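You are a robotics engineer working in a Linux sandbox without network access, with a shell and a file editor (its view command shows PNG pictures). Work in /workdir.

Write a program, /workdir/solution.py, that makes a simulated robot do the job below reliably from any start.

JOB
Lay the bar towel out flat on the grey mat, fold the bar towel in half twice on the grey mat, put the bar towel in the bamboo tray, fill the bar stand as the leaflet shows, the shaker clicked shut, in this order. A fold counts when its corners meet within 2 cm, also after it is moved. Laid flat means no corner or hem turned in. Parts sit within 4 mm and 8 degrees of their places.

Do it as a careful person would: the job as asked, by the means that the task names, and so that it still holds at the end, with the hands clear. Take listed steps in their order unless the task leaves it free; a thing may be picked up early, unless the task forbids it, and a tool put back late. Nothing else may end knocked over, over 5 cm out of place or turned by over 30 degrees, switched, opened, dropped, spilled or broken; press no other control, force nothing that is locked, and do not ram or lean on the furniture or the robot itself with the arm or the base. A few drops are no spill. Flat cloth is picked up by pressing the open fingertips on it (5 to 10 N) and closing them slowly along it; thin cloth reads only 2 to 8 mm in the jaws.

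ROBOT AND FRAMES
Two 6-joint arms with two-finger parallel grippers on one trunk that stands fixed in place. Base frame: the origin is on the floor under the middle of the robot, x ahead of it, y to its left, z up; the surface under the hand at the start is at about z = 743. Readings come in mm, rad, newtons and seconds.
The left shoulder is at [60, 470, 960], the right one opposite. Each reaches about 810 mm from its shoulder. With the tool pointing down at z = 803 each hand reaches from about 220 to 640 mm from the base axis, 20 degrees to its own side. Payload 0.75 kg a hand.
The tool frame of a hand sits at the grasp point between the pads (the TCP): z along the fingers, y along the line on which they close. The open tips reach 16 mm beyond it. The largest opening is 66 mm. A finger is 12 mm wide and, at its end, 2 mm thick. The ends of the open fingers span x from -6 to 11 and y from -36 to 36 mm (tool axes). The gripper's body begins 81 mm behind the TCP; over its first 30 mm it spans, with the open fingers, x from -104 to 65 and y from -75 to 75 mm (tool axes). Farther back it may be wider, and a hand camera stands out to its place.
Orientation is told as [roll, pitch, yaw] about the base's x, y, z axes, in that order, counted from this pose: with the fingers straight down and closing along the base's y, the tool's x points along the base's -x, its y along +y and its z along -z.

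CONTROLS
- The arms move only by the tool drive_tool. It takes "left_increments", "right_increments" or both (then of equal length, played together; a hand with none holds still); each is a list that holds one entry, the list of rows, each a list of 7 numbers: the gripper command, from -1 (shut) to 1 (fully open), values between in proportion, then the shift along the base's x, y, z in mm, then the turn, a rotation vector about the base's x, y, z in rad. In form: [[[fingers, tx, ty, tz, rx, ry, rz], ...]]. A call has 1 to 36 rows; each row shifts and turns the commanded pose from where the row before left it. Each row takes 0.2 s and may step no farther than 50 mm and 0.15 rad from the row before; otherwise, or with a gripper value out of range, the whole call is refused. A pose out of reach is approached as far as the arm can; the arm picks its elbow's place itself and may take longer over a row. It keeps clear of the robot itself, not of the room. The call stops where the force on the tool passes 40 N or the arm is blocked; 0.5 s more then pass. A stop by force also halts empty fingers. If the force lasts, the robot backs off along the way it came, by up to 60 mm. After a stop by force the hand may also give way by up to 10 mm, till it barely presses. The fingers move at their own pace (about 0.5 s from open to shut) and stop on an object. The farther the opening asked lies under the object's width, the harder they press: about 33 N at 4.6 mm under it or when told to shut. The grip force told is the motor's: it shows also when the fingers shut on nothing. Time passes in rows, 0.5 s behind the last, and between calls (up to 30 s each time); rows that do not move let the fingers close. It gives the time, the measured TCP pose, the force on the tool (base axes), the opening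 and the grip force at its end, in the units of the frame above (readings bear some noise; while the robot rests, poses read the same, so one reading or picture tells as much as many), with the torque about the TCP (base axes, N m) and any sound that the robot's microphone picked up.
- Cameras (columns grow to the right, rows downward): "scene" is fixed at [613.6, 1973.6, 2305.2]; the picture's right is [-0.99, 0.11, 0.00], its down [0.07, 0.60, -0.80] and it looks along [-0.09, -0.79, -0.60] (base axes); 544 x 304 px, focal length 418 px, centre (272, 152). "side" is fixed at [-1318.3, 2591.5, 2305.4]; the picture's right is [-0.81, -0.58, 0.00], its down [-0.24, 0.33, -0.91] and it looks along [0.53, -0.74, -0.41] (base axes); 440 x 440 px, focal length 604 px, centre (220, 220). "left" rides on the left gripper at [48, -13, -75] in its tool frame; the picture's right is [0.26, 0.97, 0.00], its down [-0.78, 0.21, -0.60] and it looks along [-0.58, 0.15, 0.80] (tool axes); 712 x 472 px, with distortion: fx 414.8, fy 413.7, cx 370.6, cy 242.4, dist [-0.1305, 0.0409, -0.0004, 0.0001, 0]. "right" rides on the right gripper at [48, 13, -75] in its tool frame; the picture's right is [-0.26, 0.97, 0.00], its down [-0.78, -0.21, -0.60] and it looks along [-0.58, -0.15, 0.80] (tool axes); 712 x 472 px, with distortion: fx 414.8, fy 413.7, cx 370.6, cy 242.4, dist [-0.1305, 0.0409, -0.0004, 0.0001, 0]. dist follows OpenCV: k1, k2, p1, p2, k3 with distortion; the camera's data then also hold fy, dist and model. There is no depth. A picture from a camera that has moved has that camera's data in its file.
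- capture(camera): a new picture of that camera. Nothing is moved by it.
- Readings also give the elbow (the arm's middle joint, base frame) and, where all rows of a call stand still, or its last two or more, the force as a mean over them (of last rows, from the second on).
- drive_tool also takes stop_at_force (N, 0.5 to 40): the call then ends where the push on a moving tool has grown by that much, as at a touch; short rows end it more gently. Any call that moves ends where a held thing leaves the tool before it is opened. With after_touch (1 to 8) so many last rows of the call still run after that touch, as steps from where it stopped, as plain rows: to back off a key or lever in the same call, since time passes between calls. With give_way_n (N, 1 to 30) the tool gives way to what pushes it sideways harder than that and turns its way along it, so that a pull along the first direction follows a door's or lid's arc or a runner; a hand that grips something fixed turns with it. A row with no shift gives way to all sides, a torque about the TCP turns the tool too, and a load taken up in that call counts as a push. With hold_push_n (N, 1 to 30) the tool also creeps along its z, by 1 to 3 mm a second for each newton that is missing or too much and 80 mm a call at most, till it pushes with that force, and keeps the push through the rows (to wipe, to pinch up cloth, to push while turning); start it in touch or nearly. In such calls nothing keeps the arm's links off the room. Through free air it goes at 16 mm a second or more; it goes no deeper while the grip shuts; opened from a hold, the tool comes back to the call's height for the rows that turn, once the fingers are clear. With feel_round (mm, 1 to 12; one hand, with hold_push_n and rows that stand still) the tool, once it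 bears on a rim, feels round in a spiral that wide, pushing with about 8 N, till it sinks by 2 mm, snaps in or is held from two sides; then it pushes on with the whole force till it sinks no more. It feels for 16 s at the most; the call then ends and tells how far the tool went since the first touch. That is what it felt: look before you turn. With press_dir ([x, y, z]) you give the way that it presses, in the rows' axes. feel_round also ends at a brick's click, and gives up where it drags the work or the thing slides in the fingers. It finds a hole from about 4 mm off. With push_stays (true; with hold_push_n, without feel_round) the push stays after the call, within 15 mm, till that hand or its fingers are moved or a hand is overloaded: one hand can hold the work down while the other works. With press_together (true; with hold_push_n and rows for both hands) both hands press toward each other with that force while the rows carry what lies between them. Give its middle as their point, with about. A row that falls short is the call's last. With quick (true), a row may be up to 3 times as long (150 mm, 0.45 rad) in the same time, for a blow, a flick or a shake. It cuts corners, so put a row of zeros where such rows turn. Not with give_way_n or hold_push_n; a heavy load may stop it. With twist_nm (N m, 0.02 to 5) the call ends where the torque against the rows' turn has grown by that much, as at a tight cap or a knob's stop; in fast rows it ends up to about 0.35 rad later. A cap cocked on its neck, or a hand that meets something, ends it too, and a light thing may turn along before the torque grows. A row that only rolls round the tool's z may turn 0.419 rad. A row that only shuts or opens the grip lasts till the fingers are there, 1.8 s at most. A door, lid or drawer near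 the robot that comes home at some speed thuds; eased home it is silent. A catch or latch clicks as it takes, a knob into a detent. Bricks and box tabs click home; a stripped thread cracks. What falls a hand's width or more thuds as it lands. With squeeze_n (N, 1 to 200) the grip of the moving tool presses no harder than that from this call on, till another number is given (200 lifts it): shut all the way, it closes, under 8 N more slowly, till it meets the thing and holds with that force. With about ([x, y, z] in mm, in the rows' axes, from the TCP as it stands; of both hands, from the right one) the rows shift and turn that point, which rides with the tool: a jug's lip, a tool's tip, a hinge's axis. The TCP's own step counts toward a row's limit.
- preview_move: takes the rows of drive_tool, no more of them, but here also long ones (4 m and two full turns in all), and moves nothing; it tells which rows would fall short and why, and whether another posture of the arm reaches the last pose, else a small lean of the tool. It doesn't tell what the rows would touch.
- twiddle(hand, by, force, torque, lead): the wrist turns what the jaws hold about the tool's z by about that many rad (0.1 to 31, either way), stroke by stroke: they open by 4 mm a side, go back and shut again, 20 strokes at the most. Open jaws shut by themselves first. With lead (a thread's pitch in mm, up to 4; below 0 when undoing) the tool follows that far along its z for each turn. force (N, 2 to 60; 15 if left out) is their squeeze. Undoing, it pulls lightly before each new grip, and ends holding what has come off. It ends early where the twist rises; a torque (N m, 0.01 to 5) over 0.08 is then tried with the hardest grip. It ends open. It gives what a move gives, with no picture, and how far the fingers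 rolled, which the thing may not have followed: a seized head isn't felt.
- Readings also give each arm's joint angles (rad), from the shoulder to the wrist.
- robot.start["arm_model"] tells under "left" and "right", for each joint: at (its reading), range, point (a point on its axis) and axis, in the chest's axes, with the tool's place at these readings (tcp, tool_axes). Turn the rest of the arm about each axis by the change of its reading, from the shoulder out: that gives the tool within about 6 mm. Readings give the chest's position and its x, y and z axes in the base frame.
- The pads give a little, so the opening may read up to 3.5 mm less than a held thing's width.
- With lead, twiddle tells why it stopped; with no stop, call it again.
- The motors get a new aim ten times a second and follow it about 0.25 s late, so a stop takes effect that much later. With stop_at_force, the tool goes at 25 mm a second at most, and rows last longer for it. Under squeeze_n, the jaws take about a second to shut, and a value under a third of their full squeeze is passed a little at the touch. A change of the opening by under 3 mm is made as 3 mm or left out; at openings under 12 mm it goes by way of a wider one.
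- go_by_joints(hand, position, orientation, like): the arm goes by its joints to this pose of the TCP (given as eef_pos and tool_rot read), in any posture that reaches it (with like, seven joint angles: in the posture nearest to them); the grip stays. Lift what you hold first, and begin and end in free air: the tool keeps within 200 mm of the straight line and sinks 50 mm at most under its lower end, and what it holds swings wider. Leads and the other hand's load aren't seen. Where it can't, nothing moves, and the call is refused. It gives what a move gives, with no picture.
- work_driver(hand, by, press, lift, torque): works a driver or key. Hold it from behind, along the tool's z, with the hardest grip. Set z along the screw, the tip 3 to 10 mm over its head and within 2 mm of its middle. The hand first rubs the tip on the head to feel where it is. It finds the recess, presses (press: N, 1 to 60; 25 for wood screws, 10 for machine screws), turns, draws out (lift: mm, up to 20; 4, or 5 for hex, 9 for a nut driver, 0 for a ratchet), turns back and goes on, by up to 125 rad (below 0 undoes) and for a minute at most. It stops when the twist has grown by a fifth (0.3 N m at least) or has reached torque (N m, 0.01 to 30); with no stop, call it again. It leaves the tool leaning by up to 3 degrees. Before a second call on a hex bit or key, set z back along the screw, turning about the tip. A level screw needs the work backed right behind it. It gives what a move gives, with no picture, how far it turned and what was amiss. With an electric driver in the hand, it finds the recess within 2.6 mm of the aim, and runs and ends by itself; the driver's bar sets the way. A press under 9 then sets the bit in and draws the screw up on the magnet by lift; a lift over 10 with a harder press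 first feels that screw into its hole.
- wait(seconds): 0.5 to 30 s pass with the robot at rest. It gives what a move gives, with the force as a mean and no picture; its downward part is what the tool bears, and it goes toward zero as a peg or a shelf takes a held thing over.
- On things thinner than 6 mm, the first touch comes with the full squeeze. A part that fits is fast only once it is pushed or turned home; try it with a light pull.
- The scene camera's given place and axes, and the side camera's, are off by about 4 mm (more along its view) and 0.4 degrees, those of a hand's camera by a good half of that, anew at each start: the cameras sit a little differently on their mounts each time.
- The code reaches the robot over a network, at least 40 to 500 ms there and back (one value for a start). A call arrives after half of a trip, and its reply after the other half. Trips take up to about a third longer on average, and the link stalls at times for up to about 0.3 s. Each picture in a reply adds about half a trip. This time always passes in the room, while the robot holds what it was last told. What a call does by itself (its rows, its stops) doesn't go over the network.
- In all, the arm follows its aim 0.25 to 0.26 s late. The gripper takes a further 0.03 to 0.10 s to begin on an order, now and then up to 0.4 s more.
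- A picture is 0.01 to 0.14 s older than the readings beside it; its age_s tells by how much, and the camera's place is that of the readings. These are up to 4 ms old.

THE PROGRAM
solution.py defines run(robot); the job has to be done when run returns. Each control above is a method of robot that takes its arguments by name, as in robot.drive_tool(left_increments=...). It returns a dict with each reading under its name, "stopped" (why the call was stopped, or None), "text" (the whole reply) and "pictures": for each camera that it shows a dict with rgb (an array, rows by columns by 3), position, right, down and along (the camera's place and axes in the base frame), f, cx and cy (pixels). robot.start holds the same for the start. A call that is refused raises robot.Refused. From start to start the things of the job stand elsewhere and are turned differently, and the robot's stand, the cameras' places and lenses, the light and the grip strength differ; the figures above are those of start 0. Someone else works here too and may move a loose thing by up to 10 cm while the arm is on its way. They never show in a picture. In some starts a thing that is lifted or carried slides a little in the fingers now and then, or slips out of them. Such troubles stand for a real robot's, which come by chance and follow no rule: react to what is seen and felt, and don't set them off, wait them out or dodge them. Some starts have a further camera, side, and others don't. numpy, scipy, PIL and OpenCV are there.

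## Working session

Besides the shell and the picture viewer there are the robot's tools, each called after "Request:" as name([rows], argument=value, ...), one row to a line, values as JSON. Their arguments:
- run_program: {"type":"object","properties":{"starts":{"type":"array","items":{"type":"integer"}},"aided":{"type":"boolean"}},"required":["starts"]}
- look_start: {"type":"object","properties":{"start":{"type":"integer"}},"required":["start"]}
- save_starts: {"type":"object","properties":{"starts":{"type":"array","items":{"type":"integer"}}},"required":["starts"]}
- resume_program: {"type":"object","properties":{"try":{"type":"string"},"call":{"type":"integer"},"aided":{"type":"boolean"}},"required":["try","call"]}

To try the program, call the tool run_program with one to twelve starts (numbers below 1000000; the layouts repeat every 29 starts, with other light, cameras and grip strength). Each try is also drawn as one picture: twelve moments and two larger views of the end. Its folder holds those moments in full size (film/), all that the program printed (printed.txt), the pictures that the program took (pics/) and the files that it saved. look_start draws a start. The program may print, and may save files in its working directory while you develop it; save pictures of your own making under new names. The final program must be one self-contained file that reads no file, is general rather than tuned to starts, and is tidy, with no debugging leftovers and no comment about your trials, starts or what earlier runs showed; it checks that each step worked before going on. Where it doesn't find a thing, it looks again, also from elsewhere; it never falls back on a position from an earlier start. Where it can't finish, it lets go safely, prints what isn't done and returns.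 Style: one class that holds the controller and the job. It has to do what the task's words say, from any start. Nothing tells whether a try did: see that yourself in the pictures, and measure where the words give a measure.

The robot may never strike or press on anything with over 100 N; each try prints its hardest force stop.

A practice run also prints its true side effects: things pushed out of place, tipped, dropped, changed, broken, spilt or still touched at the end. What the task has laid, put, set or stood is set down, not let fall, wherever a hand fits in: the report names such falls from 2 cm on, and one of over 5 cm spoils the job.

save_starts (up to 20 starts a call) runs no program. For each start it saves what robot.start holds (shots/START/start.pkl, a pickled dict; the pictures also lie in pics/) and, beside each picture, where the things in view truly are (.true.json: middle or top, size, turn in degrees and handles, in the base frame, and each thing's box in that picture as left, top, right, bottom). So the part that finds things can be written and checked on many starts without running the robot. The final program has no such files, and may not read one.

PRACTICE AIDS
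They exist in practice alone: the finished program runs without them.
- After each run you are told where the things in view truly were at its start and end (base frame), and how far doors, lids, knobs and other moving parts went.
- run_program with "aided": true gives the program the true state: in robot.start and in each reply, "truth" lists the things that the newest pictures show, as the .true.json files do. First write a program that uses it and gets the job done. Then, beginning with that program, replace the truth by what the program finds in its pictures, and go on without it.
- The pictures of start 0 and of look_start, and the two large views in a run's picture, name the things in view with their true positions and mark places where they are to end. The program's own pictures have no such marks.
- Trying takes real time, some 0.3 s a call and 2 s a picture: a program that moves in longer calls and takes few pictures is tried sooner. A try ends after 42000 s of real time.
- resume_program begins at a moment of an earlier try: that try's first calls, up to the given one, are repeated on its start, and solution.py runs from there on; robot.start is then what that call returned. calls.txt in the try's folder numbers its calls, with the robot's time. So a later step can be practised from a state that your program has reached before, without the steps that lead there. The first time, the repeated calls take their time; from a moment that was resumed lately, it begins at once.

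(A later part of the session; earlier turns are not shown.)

View /workdir/view/a.jpg

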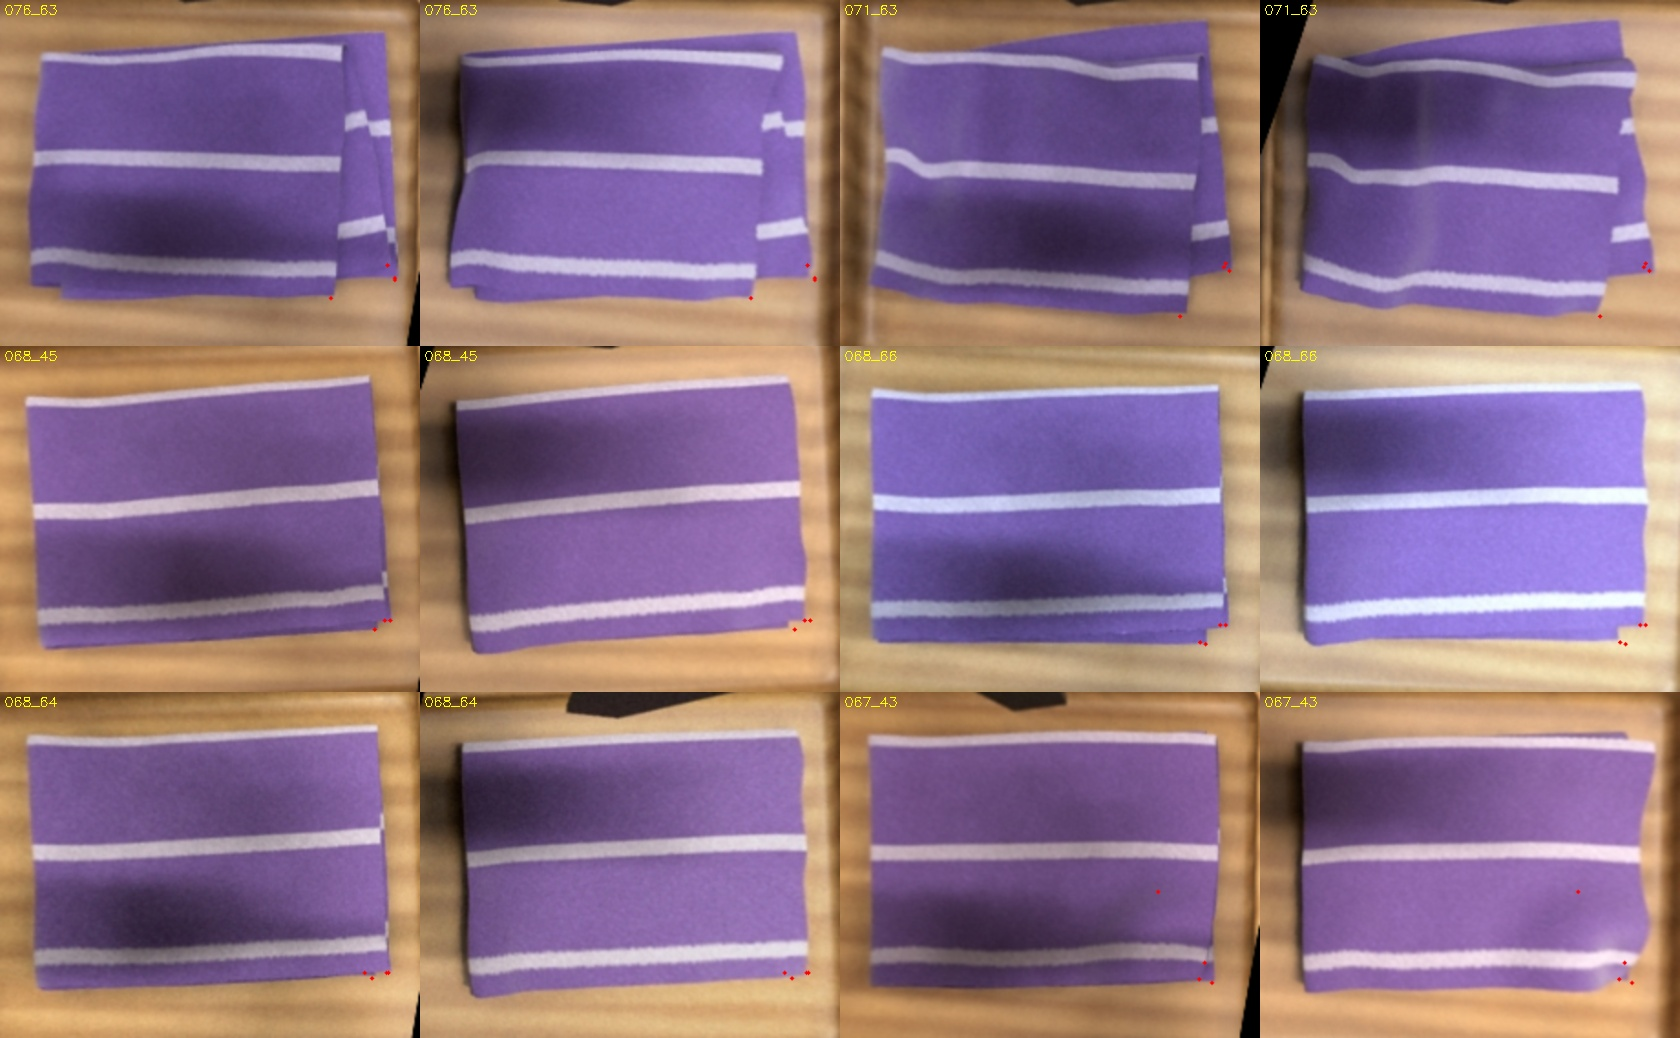

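```bash
cd /workdir && wc -l src/*.py && cat src/00_head.py
```

```text
    84 src/00_head.py
   262 src/05_funcs.py
   253 src/10_arm.py
   179 src/20_calib.py
   188 src/30_cloth_vision.py
   395 src/40_towel.py
   213 src/50_bar_vision.py
   268 src/60_bar.py
    25 src/90_main.py
  1867 total
"""Fold the bar towel into its tray, then fill the bar stand as the leaflet shows.

Lengths are in mm and angles in rad. A pose is a pair (position, rotation matrix) in the base frame.
"""
from contextlib import suppress

import cv2
import numpy as np
from scipy import ndimage
from scipy.optimize import least_squares
from scipy.spatial.transform import Rotation

HANDS = ("left", "right")
SIDE = {"left": 1, "right": -1}
OTHER = {"left": "right", "right": "left"}
UP = np.array([0.0, 0.0, 1.0])
FINGERS_DOWN = np.diag([-1.0, 1.0, -1.0])

JOINTS = [0, 1, 3, 4, 5, 6]
# How far each joint trails its command: by friction, and for each N m of load by more friction and by yielding.
JOINT_PLAY = np.array([2.7, 7.0, 2.0, 2.6, 4.2, 2.4]) * 1e-3
LOAD_PLAY = 1.8e-3
JOINT_GIVE = np.array([8.0, 4.5, 5.5, 12.0, 12.0, 0.0]) * 1e-3
# Expected size of an arm's errors: joint zeros, bending per N m of its own weight, shift of its foot.
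ARM_ERROR = np.r_[np.radians([1, 1, 1, 3, 3, 3]), np.radians([0.01, 0.1, 0.2, 0.3, 0.6, 0.3]), 6, 3, 2]
# The front and the top of the beam that bears the arms.
BEAM_X, BEAM_Z = 170.0, 850.0

FULL_OPENING = 66.0
TIP = np.array([3.5, 0.0, 15.7])
PAD = np.array([3.0, 0.0, 8.0])
# Straight edges of a finger in the tool frame; y counts outward from the pad.
FINGER_EDGES = np.array([[[7.0, 0.0, 15.65], [0.0, 0.0, 15.69]],
                         [[-2.91, 0.32, 12.0], [-12.57, 2.97, -15.0]],
                         [[8.78, 3.97, 12.0], [13.31, 13.18, -10.0]]])

TABLE_Z = 740.0
MAT_Z = 743.0
MAT_HALF = np.array([170.0, 220.0])
CLOTH_Z = MAT_Z + 1
TRAY_Z = 746.0
TRAY_RIM_Z = 762.0
TRAY_HALF = np.array([101.5, 126.5])
CHART_ORIGIN = np.array([160.0, -720.0, 0.0])
CHART_SIZE = (720, 1400)

TOWEL_HALF = np.array([137.0, 187.0])
# How far the outermost stripes lie from the two long hems.
STRIPE_MARGINS = (15.3, 23.3)
STRIPE_PITCH = 58.85
SPREAD_TRIES = 12
TOWEL_TRIES = 4
PINCH_FORCE = 5.5
FLAT_CORNER = 0.55
HEM_INSET = 16.0
HEM_BITE = 26.0
CLOTH_GAP = 0.25
PLEAT = 52.0
STRIP_LEAN = 0.25
STRIP_MIDDLE = 68.0
BACK_BITE = 22.0
BACK_THICK = 14.0
BACK_ROLL = -0.3
EDGE_ROLL = 0.35

# Outlines of the round bar parts: pairs of height and radius, from the foot up.
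PROFILES = {name: np.array(profile, float) for name, profile in {
    "tin": [(0, 24.5), (75, 27.6), (100, 27.7)],
    "dome": [(0, 26.5), (7.9, 26.5), (8, 28.8), (18, 28.8), (26, 26), (32, 20), (36, 12.6), (48.5, 12)],
    "cap": [(0, 16.8), (20, 16.8), (23, 14.8)],
    "jigger": [(0, 17.5), (35, 9), (39, 9), (74, 17.2)],
    "bottle": [(0, 14), (3, 15.4), (55, 15.5), (67, 7.5), (72.9, 7.5), (73, 9.3), (90, 9.3)],
    "muddler": [(0, 12.5), (30, 13), (72, 8), (84, 8), (107, 11), (114, 11), (123, 8.6), (125, 5)]}.items()}
# The stand's holes: distance along it from its middle, and radius.
HOLES = {"tin": (-74.7, 27.1), "jigger": (-8.2, 19.6), "bottle": (43.9, 17.2), "muddler": (89.3, 14.6)}
STAND_HALF = np.array([110.0, 40.0])
STAND_Z = 770.0
OVER_BAR_Z = 940.0
GOOD_FIT = 0.5
TOUCH_FORCE = 6.0
LABEL_DEGREES = 125
# For each part, in the leaflet's order: the height at which it is gripped, and how deep it sinks into its seat.
GRIPS = {"tin": (94, 22), "dome": (45, 8), "cap": (15, 13.5), "jigger": (69, 22), "bottle": (81, 22), "muddler": (111, 22)}
SITS_ON = {"dome": "tin", "cap": "dome"}
```

```bash
cd /workdir && cat src/40_towel.py
```

```text
    # ------------------------------------------------------------------ handling cloth

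    def ground(self, point):
        """Height of cloth that lies at a place."""
        if (np.abs((point - self.tray[0]) @ self.tray[1])[:2] < TRAY_HALF).all():
            return TRAY_Z + 4
        return CLOTH_Z if (np.abs(point - self.mat)[:2] < MAT_HALF + 10).all() else TABLE_Z + 1

    def first_clear(self, hand, choices, rises, opening=FULL_OPENING):
        """The first of several lists of poses that is in reach, also some way up and down, and has room."""
        shape = np.r_[hand_shape(opening), TIP + np.outer(np.linspace(-0.5, 0.5, 15), [0, opening, 0])]
        best, most = None, -np.inf
        for poses in choices:
            if all(self.in_reach(hand, pose, rises) for pose in poses):
                room = min(self.room(placed(pose, shape)) for pose in poses)
                if room > 12:
                    return poses
                if room > most + 1:
                    best, most = poses, room
        if most < 0:
            raise Trouble(f"the {hand} hand cannot get at the towel")
        return best

    def touch_pose(self, hand, point, heading):
        """Both fingertips level at a point, closing across heading or nearly so."""
        choices = sorted((2 * abs(skew) + 0.7 * abs(lean) + 1.5 * back, heading + skew + np.pi * back, lean)
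                         for skew in np.linspace(-0.6, 0.6, 7) for lean in np.linspace(-0.5, 0.7, 25) for back in (0, 1))
        return self.first_clear(hand, ([(point - attitude(way, lean) @ lowest_tip(lean), attitude(way, lean))]
                                       for _, way, lean in choices), (-10, 70))[0]

    def facing(self, hand, tip, roll=0.0):
        """A pose that faces the other hand with the fingertips at a point, tipped as far as need be."""
        axis = unit([-SIDE[hand], -np.clip((tip[2] - CLOTH_Z - 20) / 40, 0, 2), 0])
        rotations = [turn(tilt * axis) @ turn([0, -roll, 0]) @ attitude(-SIDE[hand] * np.pi / 2, 0.1)
                     for tilt in sorted(np.arange(-0.4, 1.5, 0.05), key=abs)]
        return self.first_clear(hand, [[(tip - rotation @ TIP, rotation)] for rotation in rotations], (-5, 12))[0]

    def pair(self, middle, half, roll=0.0):
        return {hand: self.facing(hand, middle + [0, SIDE[hand] * half, 0], roll) for hand in HANDS}

    def span(self):
        return norm(self.tip("left") - self.tip("right"))

    def check_hold(self, hands):
        if self.now["stopped"]:
            self.set_fingers(hands, 0, 1)
        for hand in hands:
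            if self.gap(hand) < CLOTH_GAP:
                raise Trouble(f"the towel is not in the {hand} hand")

    def come_down(self, goals, opening):
        """Bring the fingertips from above to just over the cloth."""
        self.opening.update({hand: opening for hand in goals})
        self.swing({hand: raised(pose, 70) for hand, pose in goals.items()})
        for rise in (14, 4):
            self.glide({hand: [raised(pose, rise)] for hand, pose in goals.items()}, 30)

    def rise(self, hands, height):
        count = int(height / 20) + 1
        self.drive(dict.fromkeys(hands, np.tile([0, 0, height / count, 0, 0, 0], (count, 1))))

    def close_on_cloth(self, steps, openings):
        """Press the fingertips down, close them slowly along the cloth and lift it a little."""
        if self.drive(steps, dict.fromkeys(steps, openings), **pressing(PINCH_FORCE)):
            self.set_fingers(steps, 0, 3)
        self.rise(steps, 30)
        self.say('pinch', {h: self.gap(h) for h in steps})  #DBG

    def pinch(self, goals, opening=PLEAT):
        """Gather a pleat of the uppermost layer."""
        self.come_down(goals, opening)
        ramp = np.r_[[opening] * 4, np.arange(opening - 10, 2, -10), 0, 0]
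        self.close_on_cloth(dict.fromkeys(goals, np.zeros((len(ramp), 6))), ramp)

    def take_edge(self, hand, point, along, inward, thickness, opening):
        """Grip cloth by an edge: one finger holds it down at a point, while the other closes in and scrapes it up.

        Tells whether the hand has it.
        """
        openings = slow_closing(opening)
        choices = sorted((abs(lean) + 4 * abs(skew), skew, lean)
                         for skew in np.linspace(-0.3, 0.3, 5) for lean in np.linspace(-0.5, 0.9, 29))
        path = self.first_clear(hand, (
            [edge_pose(point, turn(skew * UP) @ inward, attitude(bearing(along) + skew, lean), thickness, width)
             for width in openings] for _, skew, lean in choices), (-10, 70), opening - 10)
        self.come_down({hand: path[0]}, opening)
        self.close_on_cloth({hand: increments(path)}, openings[1:])
        if self.gap(hand) > CLOTH_GAP:
            return True
        self.let_go([hand])
        return False

    def carry(self, stations, step=30.0):
        """Lead the hands that hold the towel through a list of poses by hand."""
        stopped = self.glide({hand: [poses[hand] for poses in stations] for hand in stations[0]}, step)
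        self.check_hold(stations[0])
        if stopped:
            raise Trouble("the hands were stopped while they carried the towel")

    def tauten(self, middle, half):
        """Lift the towel to a place and part the hands, but not against taut cloth. Tells half of their distance."""
        self.carry([self.pair(middle, min(self.span() / 2, half) - 12)])
        stopped = self.glide({hand: [pose] for hand, pose in self.pair(middle, half).items()}, stop_at_force=18)
        self.check_hold(HANDS)
        self.say('taut', self.span(), 2 * half, bool(stopped), self.force('left'), self.force('right'))  #DBG
        return min(half, self.span() / 2 + (0 if stopped else 4))

    def let_go(self, hands):
        """Open the fingers, but wide only once they have left the cloth."""
        self.set_fingers(hands, 20, 2)
        rows = np.tile([0, 0, 14, 0, 0, 0], (5, 1))
        self.drive(dict.fromkeys(hands, rows), dict.fromkeys(hands, [20, 20, 24, 45, FULL_OPENING]))

    def leave_towel(self):
        """Lower the towel onto the table if a hand still has it, let go, and bring both hands to rest."""
        holding = [hand for hand in HANDS if self.opening[hand] == 0 and self.gap(hand) >= CLOTH_GAP]
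        self.last_grips = [self.tip(hand) for hand in HANDS]
        for hand in sorted(HANDS, key=lambda hand: hand in holding):
            if hand in holding[-1:]:
                if self.tip(hand)[2] > CLOTH_Z + 130:
                    self.trail(hand)
                self.shift([hand], min(0, TRAY_RIM_Z + 15 - self.tip(hand)[2]) * UP)
            self.let_go([hand])
            self.swing({hand: self.resting_pose(hand)})

    # ------------------------------------------------------------------ spreading the towel

    def take_corner(self, hand, corner):
        """Take a flat corner by the edge of its long hem, which leaves no pleat."""
        self.inset[hand] = HEM_INSET
        for _ in range(3):
            corner = self.inspect_corner(hand, corner["point"])
            self.say('take', hand, round(corner['score'], 2))  #DBG
            if corner["score"] < FLAT_CORNER - 0.1:
                break
            point = corner["point"] + HEM_INSET * corner["long"] + HEM_BITE * corner["short"]
            if self.take_edge(hand, point, corner["long"], corner["short"], 2.0, HEM_BITE + 11):
                return
        raise Trouble(f"the {hand} hand does not get hold of a corner")

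    def take_side(self, hand, towel, corner, axis, inset, bite, thickness, opening):
        """Take the lying towel by a side that runs along one of its axes, at some distance from a corner (two signs)."""
        sides = -towel["axes"].T[:2] * np.array(corner)[:, None]
        along, inward = sides[axis], sides[1 - axis]
        for _ in range(3):
            edge = self.find_edge(hand, towel["middle"] - towel["size"] / 2 @ sides, along, inward, inset)
            if self.take_edge(hand, edge + bite * inward, along, inward, thickness, opening):
                return
        raise Trouble(f"the {hand} hand does not get hold of the towel")

    def take_any_corner(self, view):
        """Pick the towel up with the right hand where its outline looks most like a corner, but not the last one."""
        def merit(corner):
            tried = any(norm(corner["point"] - place) < 80 for place in self.last_grips)
            return corner["score"] + norm(corner["point"] - view["middle"]) / 400 - 0.5 * tried + self.dice.uniform(0, 0.1)

        self.swing({"left": self.resting_pose("left")})
        middle = {"point": view["middle"], "inward": -compass(self.outward("right", view["middle"])), "score": 1}
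        for corner in sorted(view["corners"], key=merit, reverse=True) + [middle]:
            point = corner["point"] + (32 if corner["score"] > FLAT_CORNER else 42) * corner["inward"]
            try:
                pose = self.touch_pose("right", at_height(point, self.ground(point)), bearing(corner["inward"]))
            except Trouble:
                continue
            self.say('any corner', corner.get('score'))  #DBG
            self.pinch({"right": pose}, FULL_OPENING)
            return self.check_hold(["right"])
        raise Trouble("the towel is out of reach")

    def trail(self, hand, twist=0.0):
        """Let the towel hang from one hand, then draw it over the mat so that its far end lies stretched out."""
        x, first = self.towel_place()[0] - 35, -SIDE[hand] * 125
        last = 110 if hand == "left" else -335
        position = self.pose(hand)[0]
        rotation = attitude(SIDE[hand] * (twist - np.pi / 2))
        self.swing({hand: self.aloft(hand, [min(position[0], 540), position[1], 1130], rotation, 25)})
        for point, step in (([x, first, 1200], 45), ([x, first + 0.72 * (last - first), 880], 30), ([x, last, 845], 25)):
            places = np.linspace(self.pose(hand)[0], point, 4)[1:]
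            self.glide({hand: [self.aloft(hand, place, rotation, 25) for place in places]}, step)

    def hold_diagonal(self):
        """Trail the towel by a corner, and take the corner at its far end with the left hand.

        Tells whether the flap with that corner's long hem will hang on the far side (1) or on the near one (-1).
        """
        self.take_any_corner(self.find_towel())
        for twist, least in ((0.1, 80), (1.3, 80), (0.7, 75), (2.0, 55)):
            self.trail("right", twist)
            self.check_hold(["right"])
            held = self.tip("right")
            view = self.see_towel(self.look_at("left", at_height(held + [0, 310, 0], CLOTH_Z), -1.4))
            end = max(view["corners"], key=lambda c: c["point"][1] + 25 * c["score"], default={"point": held})
            self.say('end len', norm(end["point"] - held), 'score', end.get('score'), 'long' in end and self.open_length(view, end)); self.tw()  #DBG
            if norm(end["point"] - held) < 1.5 * norm(TOWEL_HALF):
                break
            if end["score"] > FLAT_CORNER - 0.1 and self.open_length(view, end) >= least:
                self.take_corner("left", end)
                line = at_height(held - end["point"], 0)
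                stripes = np.array([self.stripe_direction(view, end["point"] + part * line, 30) for part in (0.15, 0.45, 0.6)])
                return 1 if np.sin(2 * (bearing(stripes.T) - bearing(line))).sum() > 0 else -1
            self.swing({"left": self.resting_pose("left")})
        raise Trouble("the trailing towel does not end in an open corner")

    def hold_long_hem(self, way):
        """Lay the towel down doubled along its diagonal; the right hand then changes over to the upper flap's corner."""
        place = np.array([400, min(self.mat[1] - 40, -50), CLOTH_Z])
        half = self.tauten(place + 310 * UP, 186)
        wipes = ((70, 240), (-50, 120), (-130, 110), (-140, 280), (-140, 230), (20, 70), (120, 32))
        self.carry([self.pair(place + [-way * x, 0, z], half) for x, z in wipes])
        self.let_go(["right"])
        held = at_height(self.tip("left"), CLOTH_Z)
        view = self.see_towel(self.look_at("right", held + [way * 150, -270, 0], 1.3, 400))

        def merit(corner):
            hem = held - corner["point"]
            stripes = self.stripe_direction(view, corner["point"] + 0.55 * hem + 25 * corner["short"], 35)
            covered = abs(stripes @ corner["long"]) < 0.85
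            return corner["score"] + unit(hem) @ corner["long"] / 2 - abs(norm(hem) - 2 * TOWEL_HALF[1] + 25) / 50 - 2 * covered

        self.say('flap', way, np.array([merit(c) for c in view["corners"]])); self.tw(); self.mark('W')  #DBG
        if max(map(merit, view["corners"]), default=0) <= 0:
            raise Trouble("the corner of the towel's upper flap is hidden")
        self.take_corner("right", max(view["corners"], key=merit))

    def towel_place(self):
        """Where the flat towel's middle belongs: on the mat, toward where the arms reach best and away from the bar."""
        best = [414, min([-25] + [foot[1] - 280 for foot in self.parts.values()])]
        return at_height(np.clip(best, self.mat[:2] - 18, self.mat[:2] + 14), CLOTH_Z)

    def lay_out(self):
        """Let the towel hang from a long hem and draw it onto the mat, toward the robot."""
        left, right = (self.inset[hand] for hand in HANDS)
        place = self.towel_place() + [0, (right - left) / 2, 0]
        half = self.tauten(place + [40, 0, 320], TOWEL_HALF[1] - (left + right) / 2 - 1)
        far = min(230, 665 - place[0])
        stations = ((far, 305, 0, 0), (far - 10, 265, 0, 0), (55, 160, 1, 0.1), (-45, 77, 3, 0.2), (-108, 30, 4, 0.15), (-136, 8, 4, 0.1))
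        self.carry([self.pair(place + [x, 0, z], half + stretch, roll) for x, z, stretch, roll in stations], 22)
        self.say('down', self.span(), self.tip('left') - place, self.tip('right') - place, self.force('left'), self.force('right'))  #DBG
        self.let_go(HANDS)

    def take_hem(self, towel, hems):
        """Take the laid towel by the long hem whose corners lie better, past whatever is turned in at its ends."""
        def merit(way):
            lack = max(2 * TOWEL_HALF[1] - norm(hems[way]["left"]["point"] - hems[way]["right"]["point"]), 10)
            return sum(np.clip(corner["score"], 0.2, 0.72) for corner in hems[way].values()) - lack / 100

        for way in sorted((1, -1), key=merit, reverse=True):
            try:
                for hand in HANDS:
                    self.inset[hand] = HEM_INSET + (36 if hems[way][hand]["score"] < FLAT_CORNER - 0.1 else 0)
                    self.say('hem', way, hand, self.inset[hand])  #DBG
                    self.take_side(hand, towel, (way, SIDE[hand]), 1, self.inset[hand], HEM_BITE, 2.0, HEM_BITE + 11)
                return
            except Trouble as trouble:
                self.say('Trouble:', trouble)  #DBG
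                self.leave_towel()
        raise Trouble("the hands do not get hold of a long hem")

    def spread_towel(self):
        """Lay the towel out flat on the mat, however it lies now. Tells how it lies then."""
        lays = 0
        for attempt in range(SPREAD_TRIES + 1):
            towel = self.survey_mat()
            hems = self.inspect_hems(towel) if towel and len(towel["points"]) > 2.4 * TOWEL_HALF.prod() else None
            if hems and self.lies_flat(towel, hems, min(12 + attempt, 17)):
                self.mark('flat')  #DBG
                return towel
            if attempt == SPREAD_TRIES:
                break
            lays = lays + 1 if hems and lays < 5 else 0
            try:
                if lays:
                    self.take_hem(towel, hems)
                else:
                    self.hold_long_hem(self.hold_diagonal())
                self.lay_out()
                self.mark('laid')  #DBG
            except Trouble as trouble:
                self.say('Trouble:', trouble)  #DBG
                lays += 2
                self.leave_towel()
        raise Trouble("the towel does not lie flat")

    # ------------------------------------------------------------------ folding

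    def fold_lengthwise(self, towel):
        """Lift the flat towel by both ends of its middle line, so that its halves fall together, and lay it down.

        The right hand keeps its hold.
        """
        along, left, right = towel["axes"][:, 1], TOWEL_HALF[1] - 18, 27 - TOWEL_HALF[1]
        self.pinch({"left": self.touch_pose("left", towel["middle"] + left * along, bearing(-along)),
                    "right": slanted(towel["middle"] + right * along + 3 * UP, 0.65, np.pi / 2)})
        place = at_height([max(self.mat[0] - 38, 405), self.towel_place()[1]], CLOTH_Z)
        self.carry([{"left": self.facing("left", place + [x, left, z]), "right": slanted(place + [x, right, z + 3], 0.65, np.pi / 2)}
                    for x, z in ((10, 170), (105, 150), (40, 105), (-20, 55), (-70, 20), (-100, 6))], 20)
        self.let_go(["left"])
        self.mark('f1'); self.look('right'); self.tw()  #DBG

    def slant(self, hand, tip, roll, spin=0.0, lean=0.0, yaw=0.0):
        """A slanted pose, with the fingers swung farther away from the shoulder if it takes that."""
        return self.first_clear(hand, ([slanted(tip, roll - SIDE[hand] * more, spin, lean + ahead, yaw)]
                                       for more in np.arange(0.0, 1.5, 0.05) for ahead in (0.0, 0.1, 0.2)), (-8, 10))[0]

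    def slide_to_middle(self):
        """Raise the strip's right end; while the left hand holds its back, the right one slides down to its middle."""
        low, yaw = at_height(self.tip("right"), MAT_Z), 0.3
        along = compass(yaw + np.pi / 2)
        self.carry([{"right": slanted(low + rise, 0.65, np.pi / 2, 0, part * yaw)}
                    for rise, part in (([15, 3, 46], 0.3), ([84, 20, 96], 1))], 15)
        high = self.tip("right")
        beside, away = (self.slant("left", high + y * along + z * UP, -1.0, np.pi / 2, 0, yaw) for y, z in ((29, 2), (70, 55)))
        self.opening["left"] = 48
        self.swing({"left": away})
        self.glide({"left": [beside]}, 12)
        self.settle({"left": beside}, 2.5, 1)
        self.set_fingers(["left"], 0, 5)
        self.check_hold(["left"])
        self.look('right'); self.say('beside', self.gap('left'), self.tip('left') - high); self.tw()  #DBG
        self.set_fingers(["right"], 36, 2)
        self.glide({"right": [slanted(high - 6 * along + [3, 0, -60], 0.9, np.pi / 2, 0, yaw)]}, 10)
        self.look('right'); self.say('slid', self.tip('right') - high); self.tw()  #DBG
        self.set_fingers(["right"], 0, 5)
        self.set_fingers(["left"], 30, 2)
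        self.glide({"left": [away]}, 20)
        self.carry([{"right": slanted(low + place, 0.8, spin)} for place, spin in (([72, 2, 24], 0.9), ([66, -3, 8], 0.7))], 15)

    def square_grip(self):
        """Let the strip's end rest on the lower finger, turn the right hand square to it and grip again."""
        tip = at_height(self.tip("right"), MAT_Z + 7)
        parts, openings = np.r_[0, 0, 0, np.linspace(0, 1, 7), [1] * 7], np.r_[8, 16, 24, [30] * 7, 24, 18, 12, 6, 0, 0, 0]
        track = [self.joints("right")]
        for part, opening in zip(parts, openings):
            track.append(self.reach("right", slanted(tip, 0.8, 0.7 * (1 - part), STRIP_LEAN * part, 0, opening), track[-1]))
            if track[-1] is None:
                raise Trouble("the right hand cannot turn at the towel's end")
        self.follow({"right": track[1:]}, openings={"right": openings})
        self.check_hold(["right"])

    def lead_edge(self, stations, lean=0.0, yaw=0.0, step=20.0):
        self.carry([{"right": self.slant("right", tip, roll, 0, lean, yaw)} for tip, roll in stations], step)

    def fold_across(self):
        """Draw the strip by its right end well into that hand's reach, and turn the end over onto the other."""
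        tip = self.tip("right")
        corner, axes = self.survey_strip(tip + [0, 60, 0], 280)
        across, along, _ = (corner - tip) @ axes
        bite = 2 * TOWEL_HALF[1] - along
        self.say('held', across, bite, self.gap('right')); self.look('right'); self.tw()  #DBG
        start = at_height([tip[0] + 15, self.mat[1] - MAT_HALF[1] + 33 - TOWEL_HALF[1] + bite], CLOTH_Z + 45)
        self.lead_edge([(at_height(tip - [0, 15, 0], start[2]), 0.7), (start, 0.7)], STRIP_LEAN)
        corner, axes = self.survey_strip(start + [0, along - 150, 0], 150)
        end = corner - axes @ [across - 5, bite + 8, 0]
        self.say('left end', end - self.mat, bearing(axes[:, 0])); self.tw()  #DBG
        arc = ((0.12, 90), (0.35, 120), (0.6, 110), (0.85, 65), (0.97, 30), (1, 16))
        self.lead_edge([(at_height(start + part * (end - start), CLOTH_Z + z), 0.55 - 1.1 * part) for part, z in arc],
                       STRIP_LEAN, bearing(axes[:, 0]))
        self.say('flipped', self.tip('right') - end, self.gap('right')); self.look('right'); self.tw()  #DBG
        self.set_fingers(["right"], 18, 2)
        self.glide({"right": [self.slant("right", end + [0, y, z], -0.5, 0, STRIP_LEAN)
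                              for y, z in ((15, 24), (35, 45), (35, 90))]}, 12)
        self.mark('f2')  #DBG
        return self.check_fold(self.survey_mat(), TOWEL_HALF - [2, 3])

    def draw_into_tray(self, towel):
        """Take the folded towel by its back and draw it over the rim, so low that its layers stay together."""
        self.swing({"left": self.resting_pose("left")})
        self.find_tray()
        self.take_side("right", towel, (-1, -1), 0, STRIP_MIDDLE, BACK_BITE, BACK_THICK, BACK_BITE + 19)
        self.tw()  #DBG
        tips = placed(self.tray, np.array([[0, 90, 38], [0, -50, 24], [0, -70, 9]]))
        self.lead_edge([(tip, BACK_ROLL) for tip in (at_height(self.tip("right") - [0, 10, 0], tips[0, 2]), *tips)],
                       0, bearing(self.tray[1][:, 0]), 15)
        self.drive({"right": np.tile([0, -3, 1, 0, 0, 0], (4, 1))}, {"right": [12, 20, 28, 36]})
        self.rise(["right"], 60)
        self.mark('tray')  #DBG
        self.find_tray()
        towel = self.check_fold(self.survey_tray(), TOWEL_HALF - [2, 3])
        if (np.abs((towel["points"] - self.tray[0]) @ self.tray[1])[:, :2] > TRAY_HALF + 4).any():
            raise Trouble("the towel lies on the tray's rim")

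    def put_towel_away(self):
        """Spread the towel, fold it twice and put it in the tray; if a step fails, begin anew."""
        for _ in range(TOWEL_TRIES):
            try:
                self.fold_lengthwise(self.spread_towel())
                self.slide_to_middle()
                self.square_grip()
                return self.draw_into_tray(self.fold_across())
            except Trouble as trouble:
                self.say('Trouble (towel):', trouble)  #DBG
                reason = trouble
                self.leave_towel()
        raise reason
```

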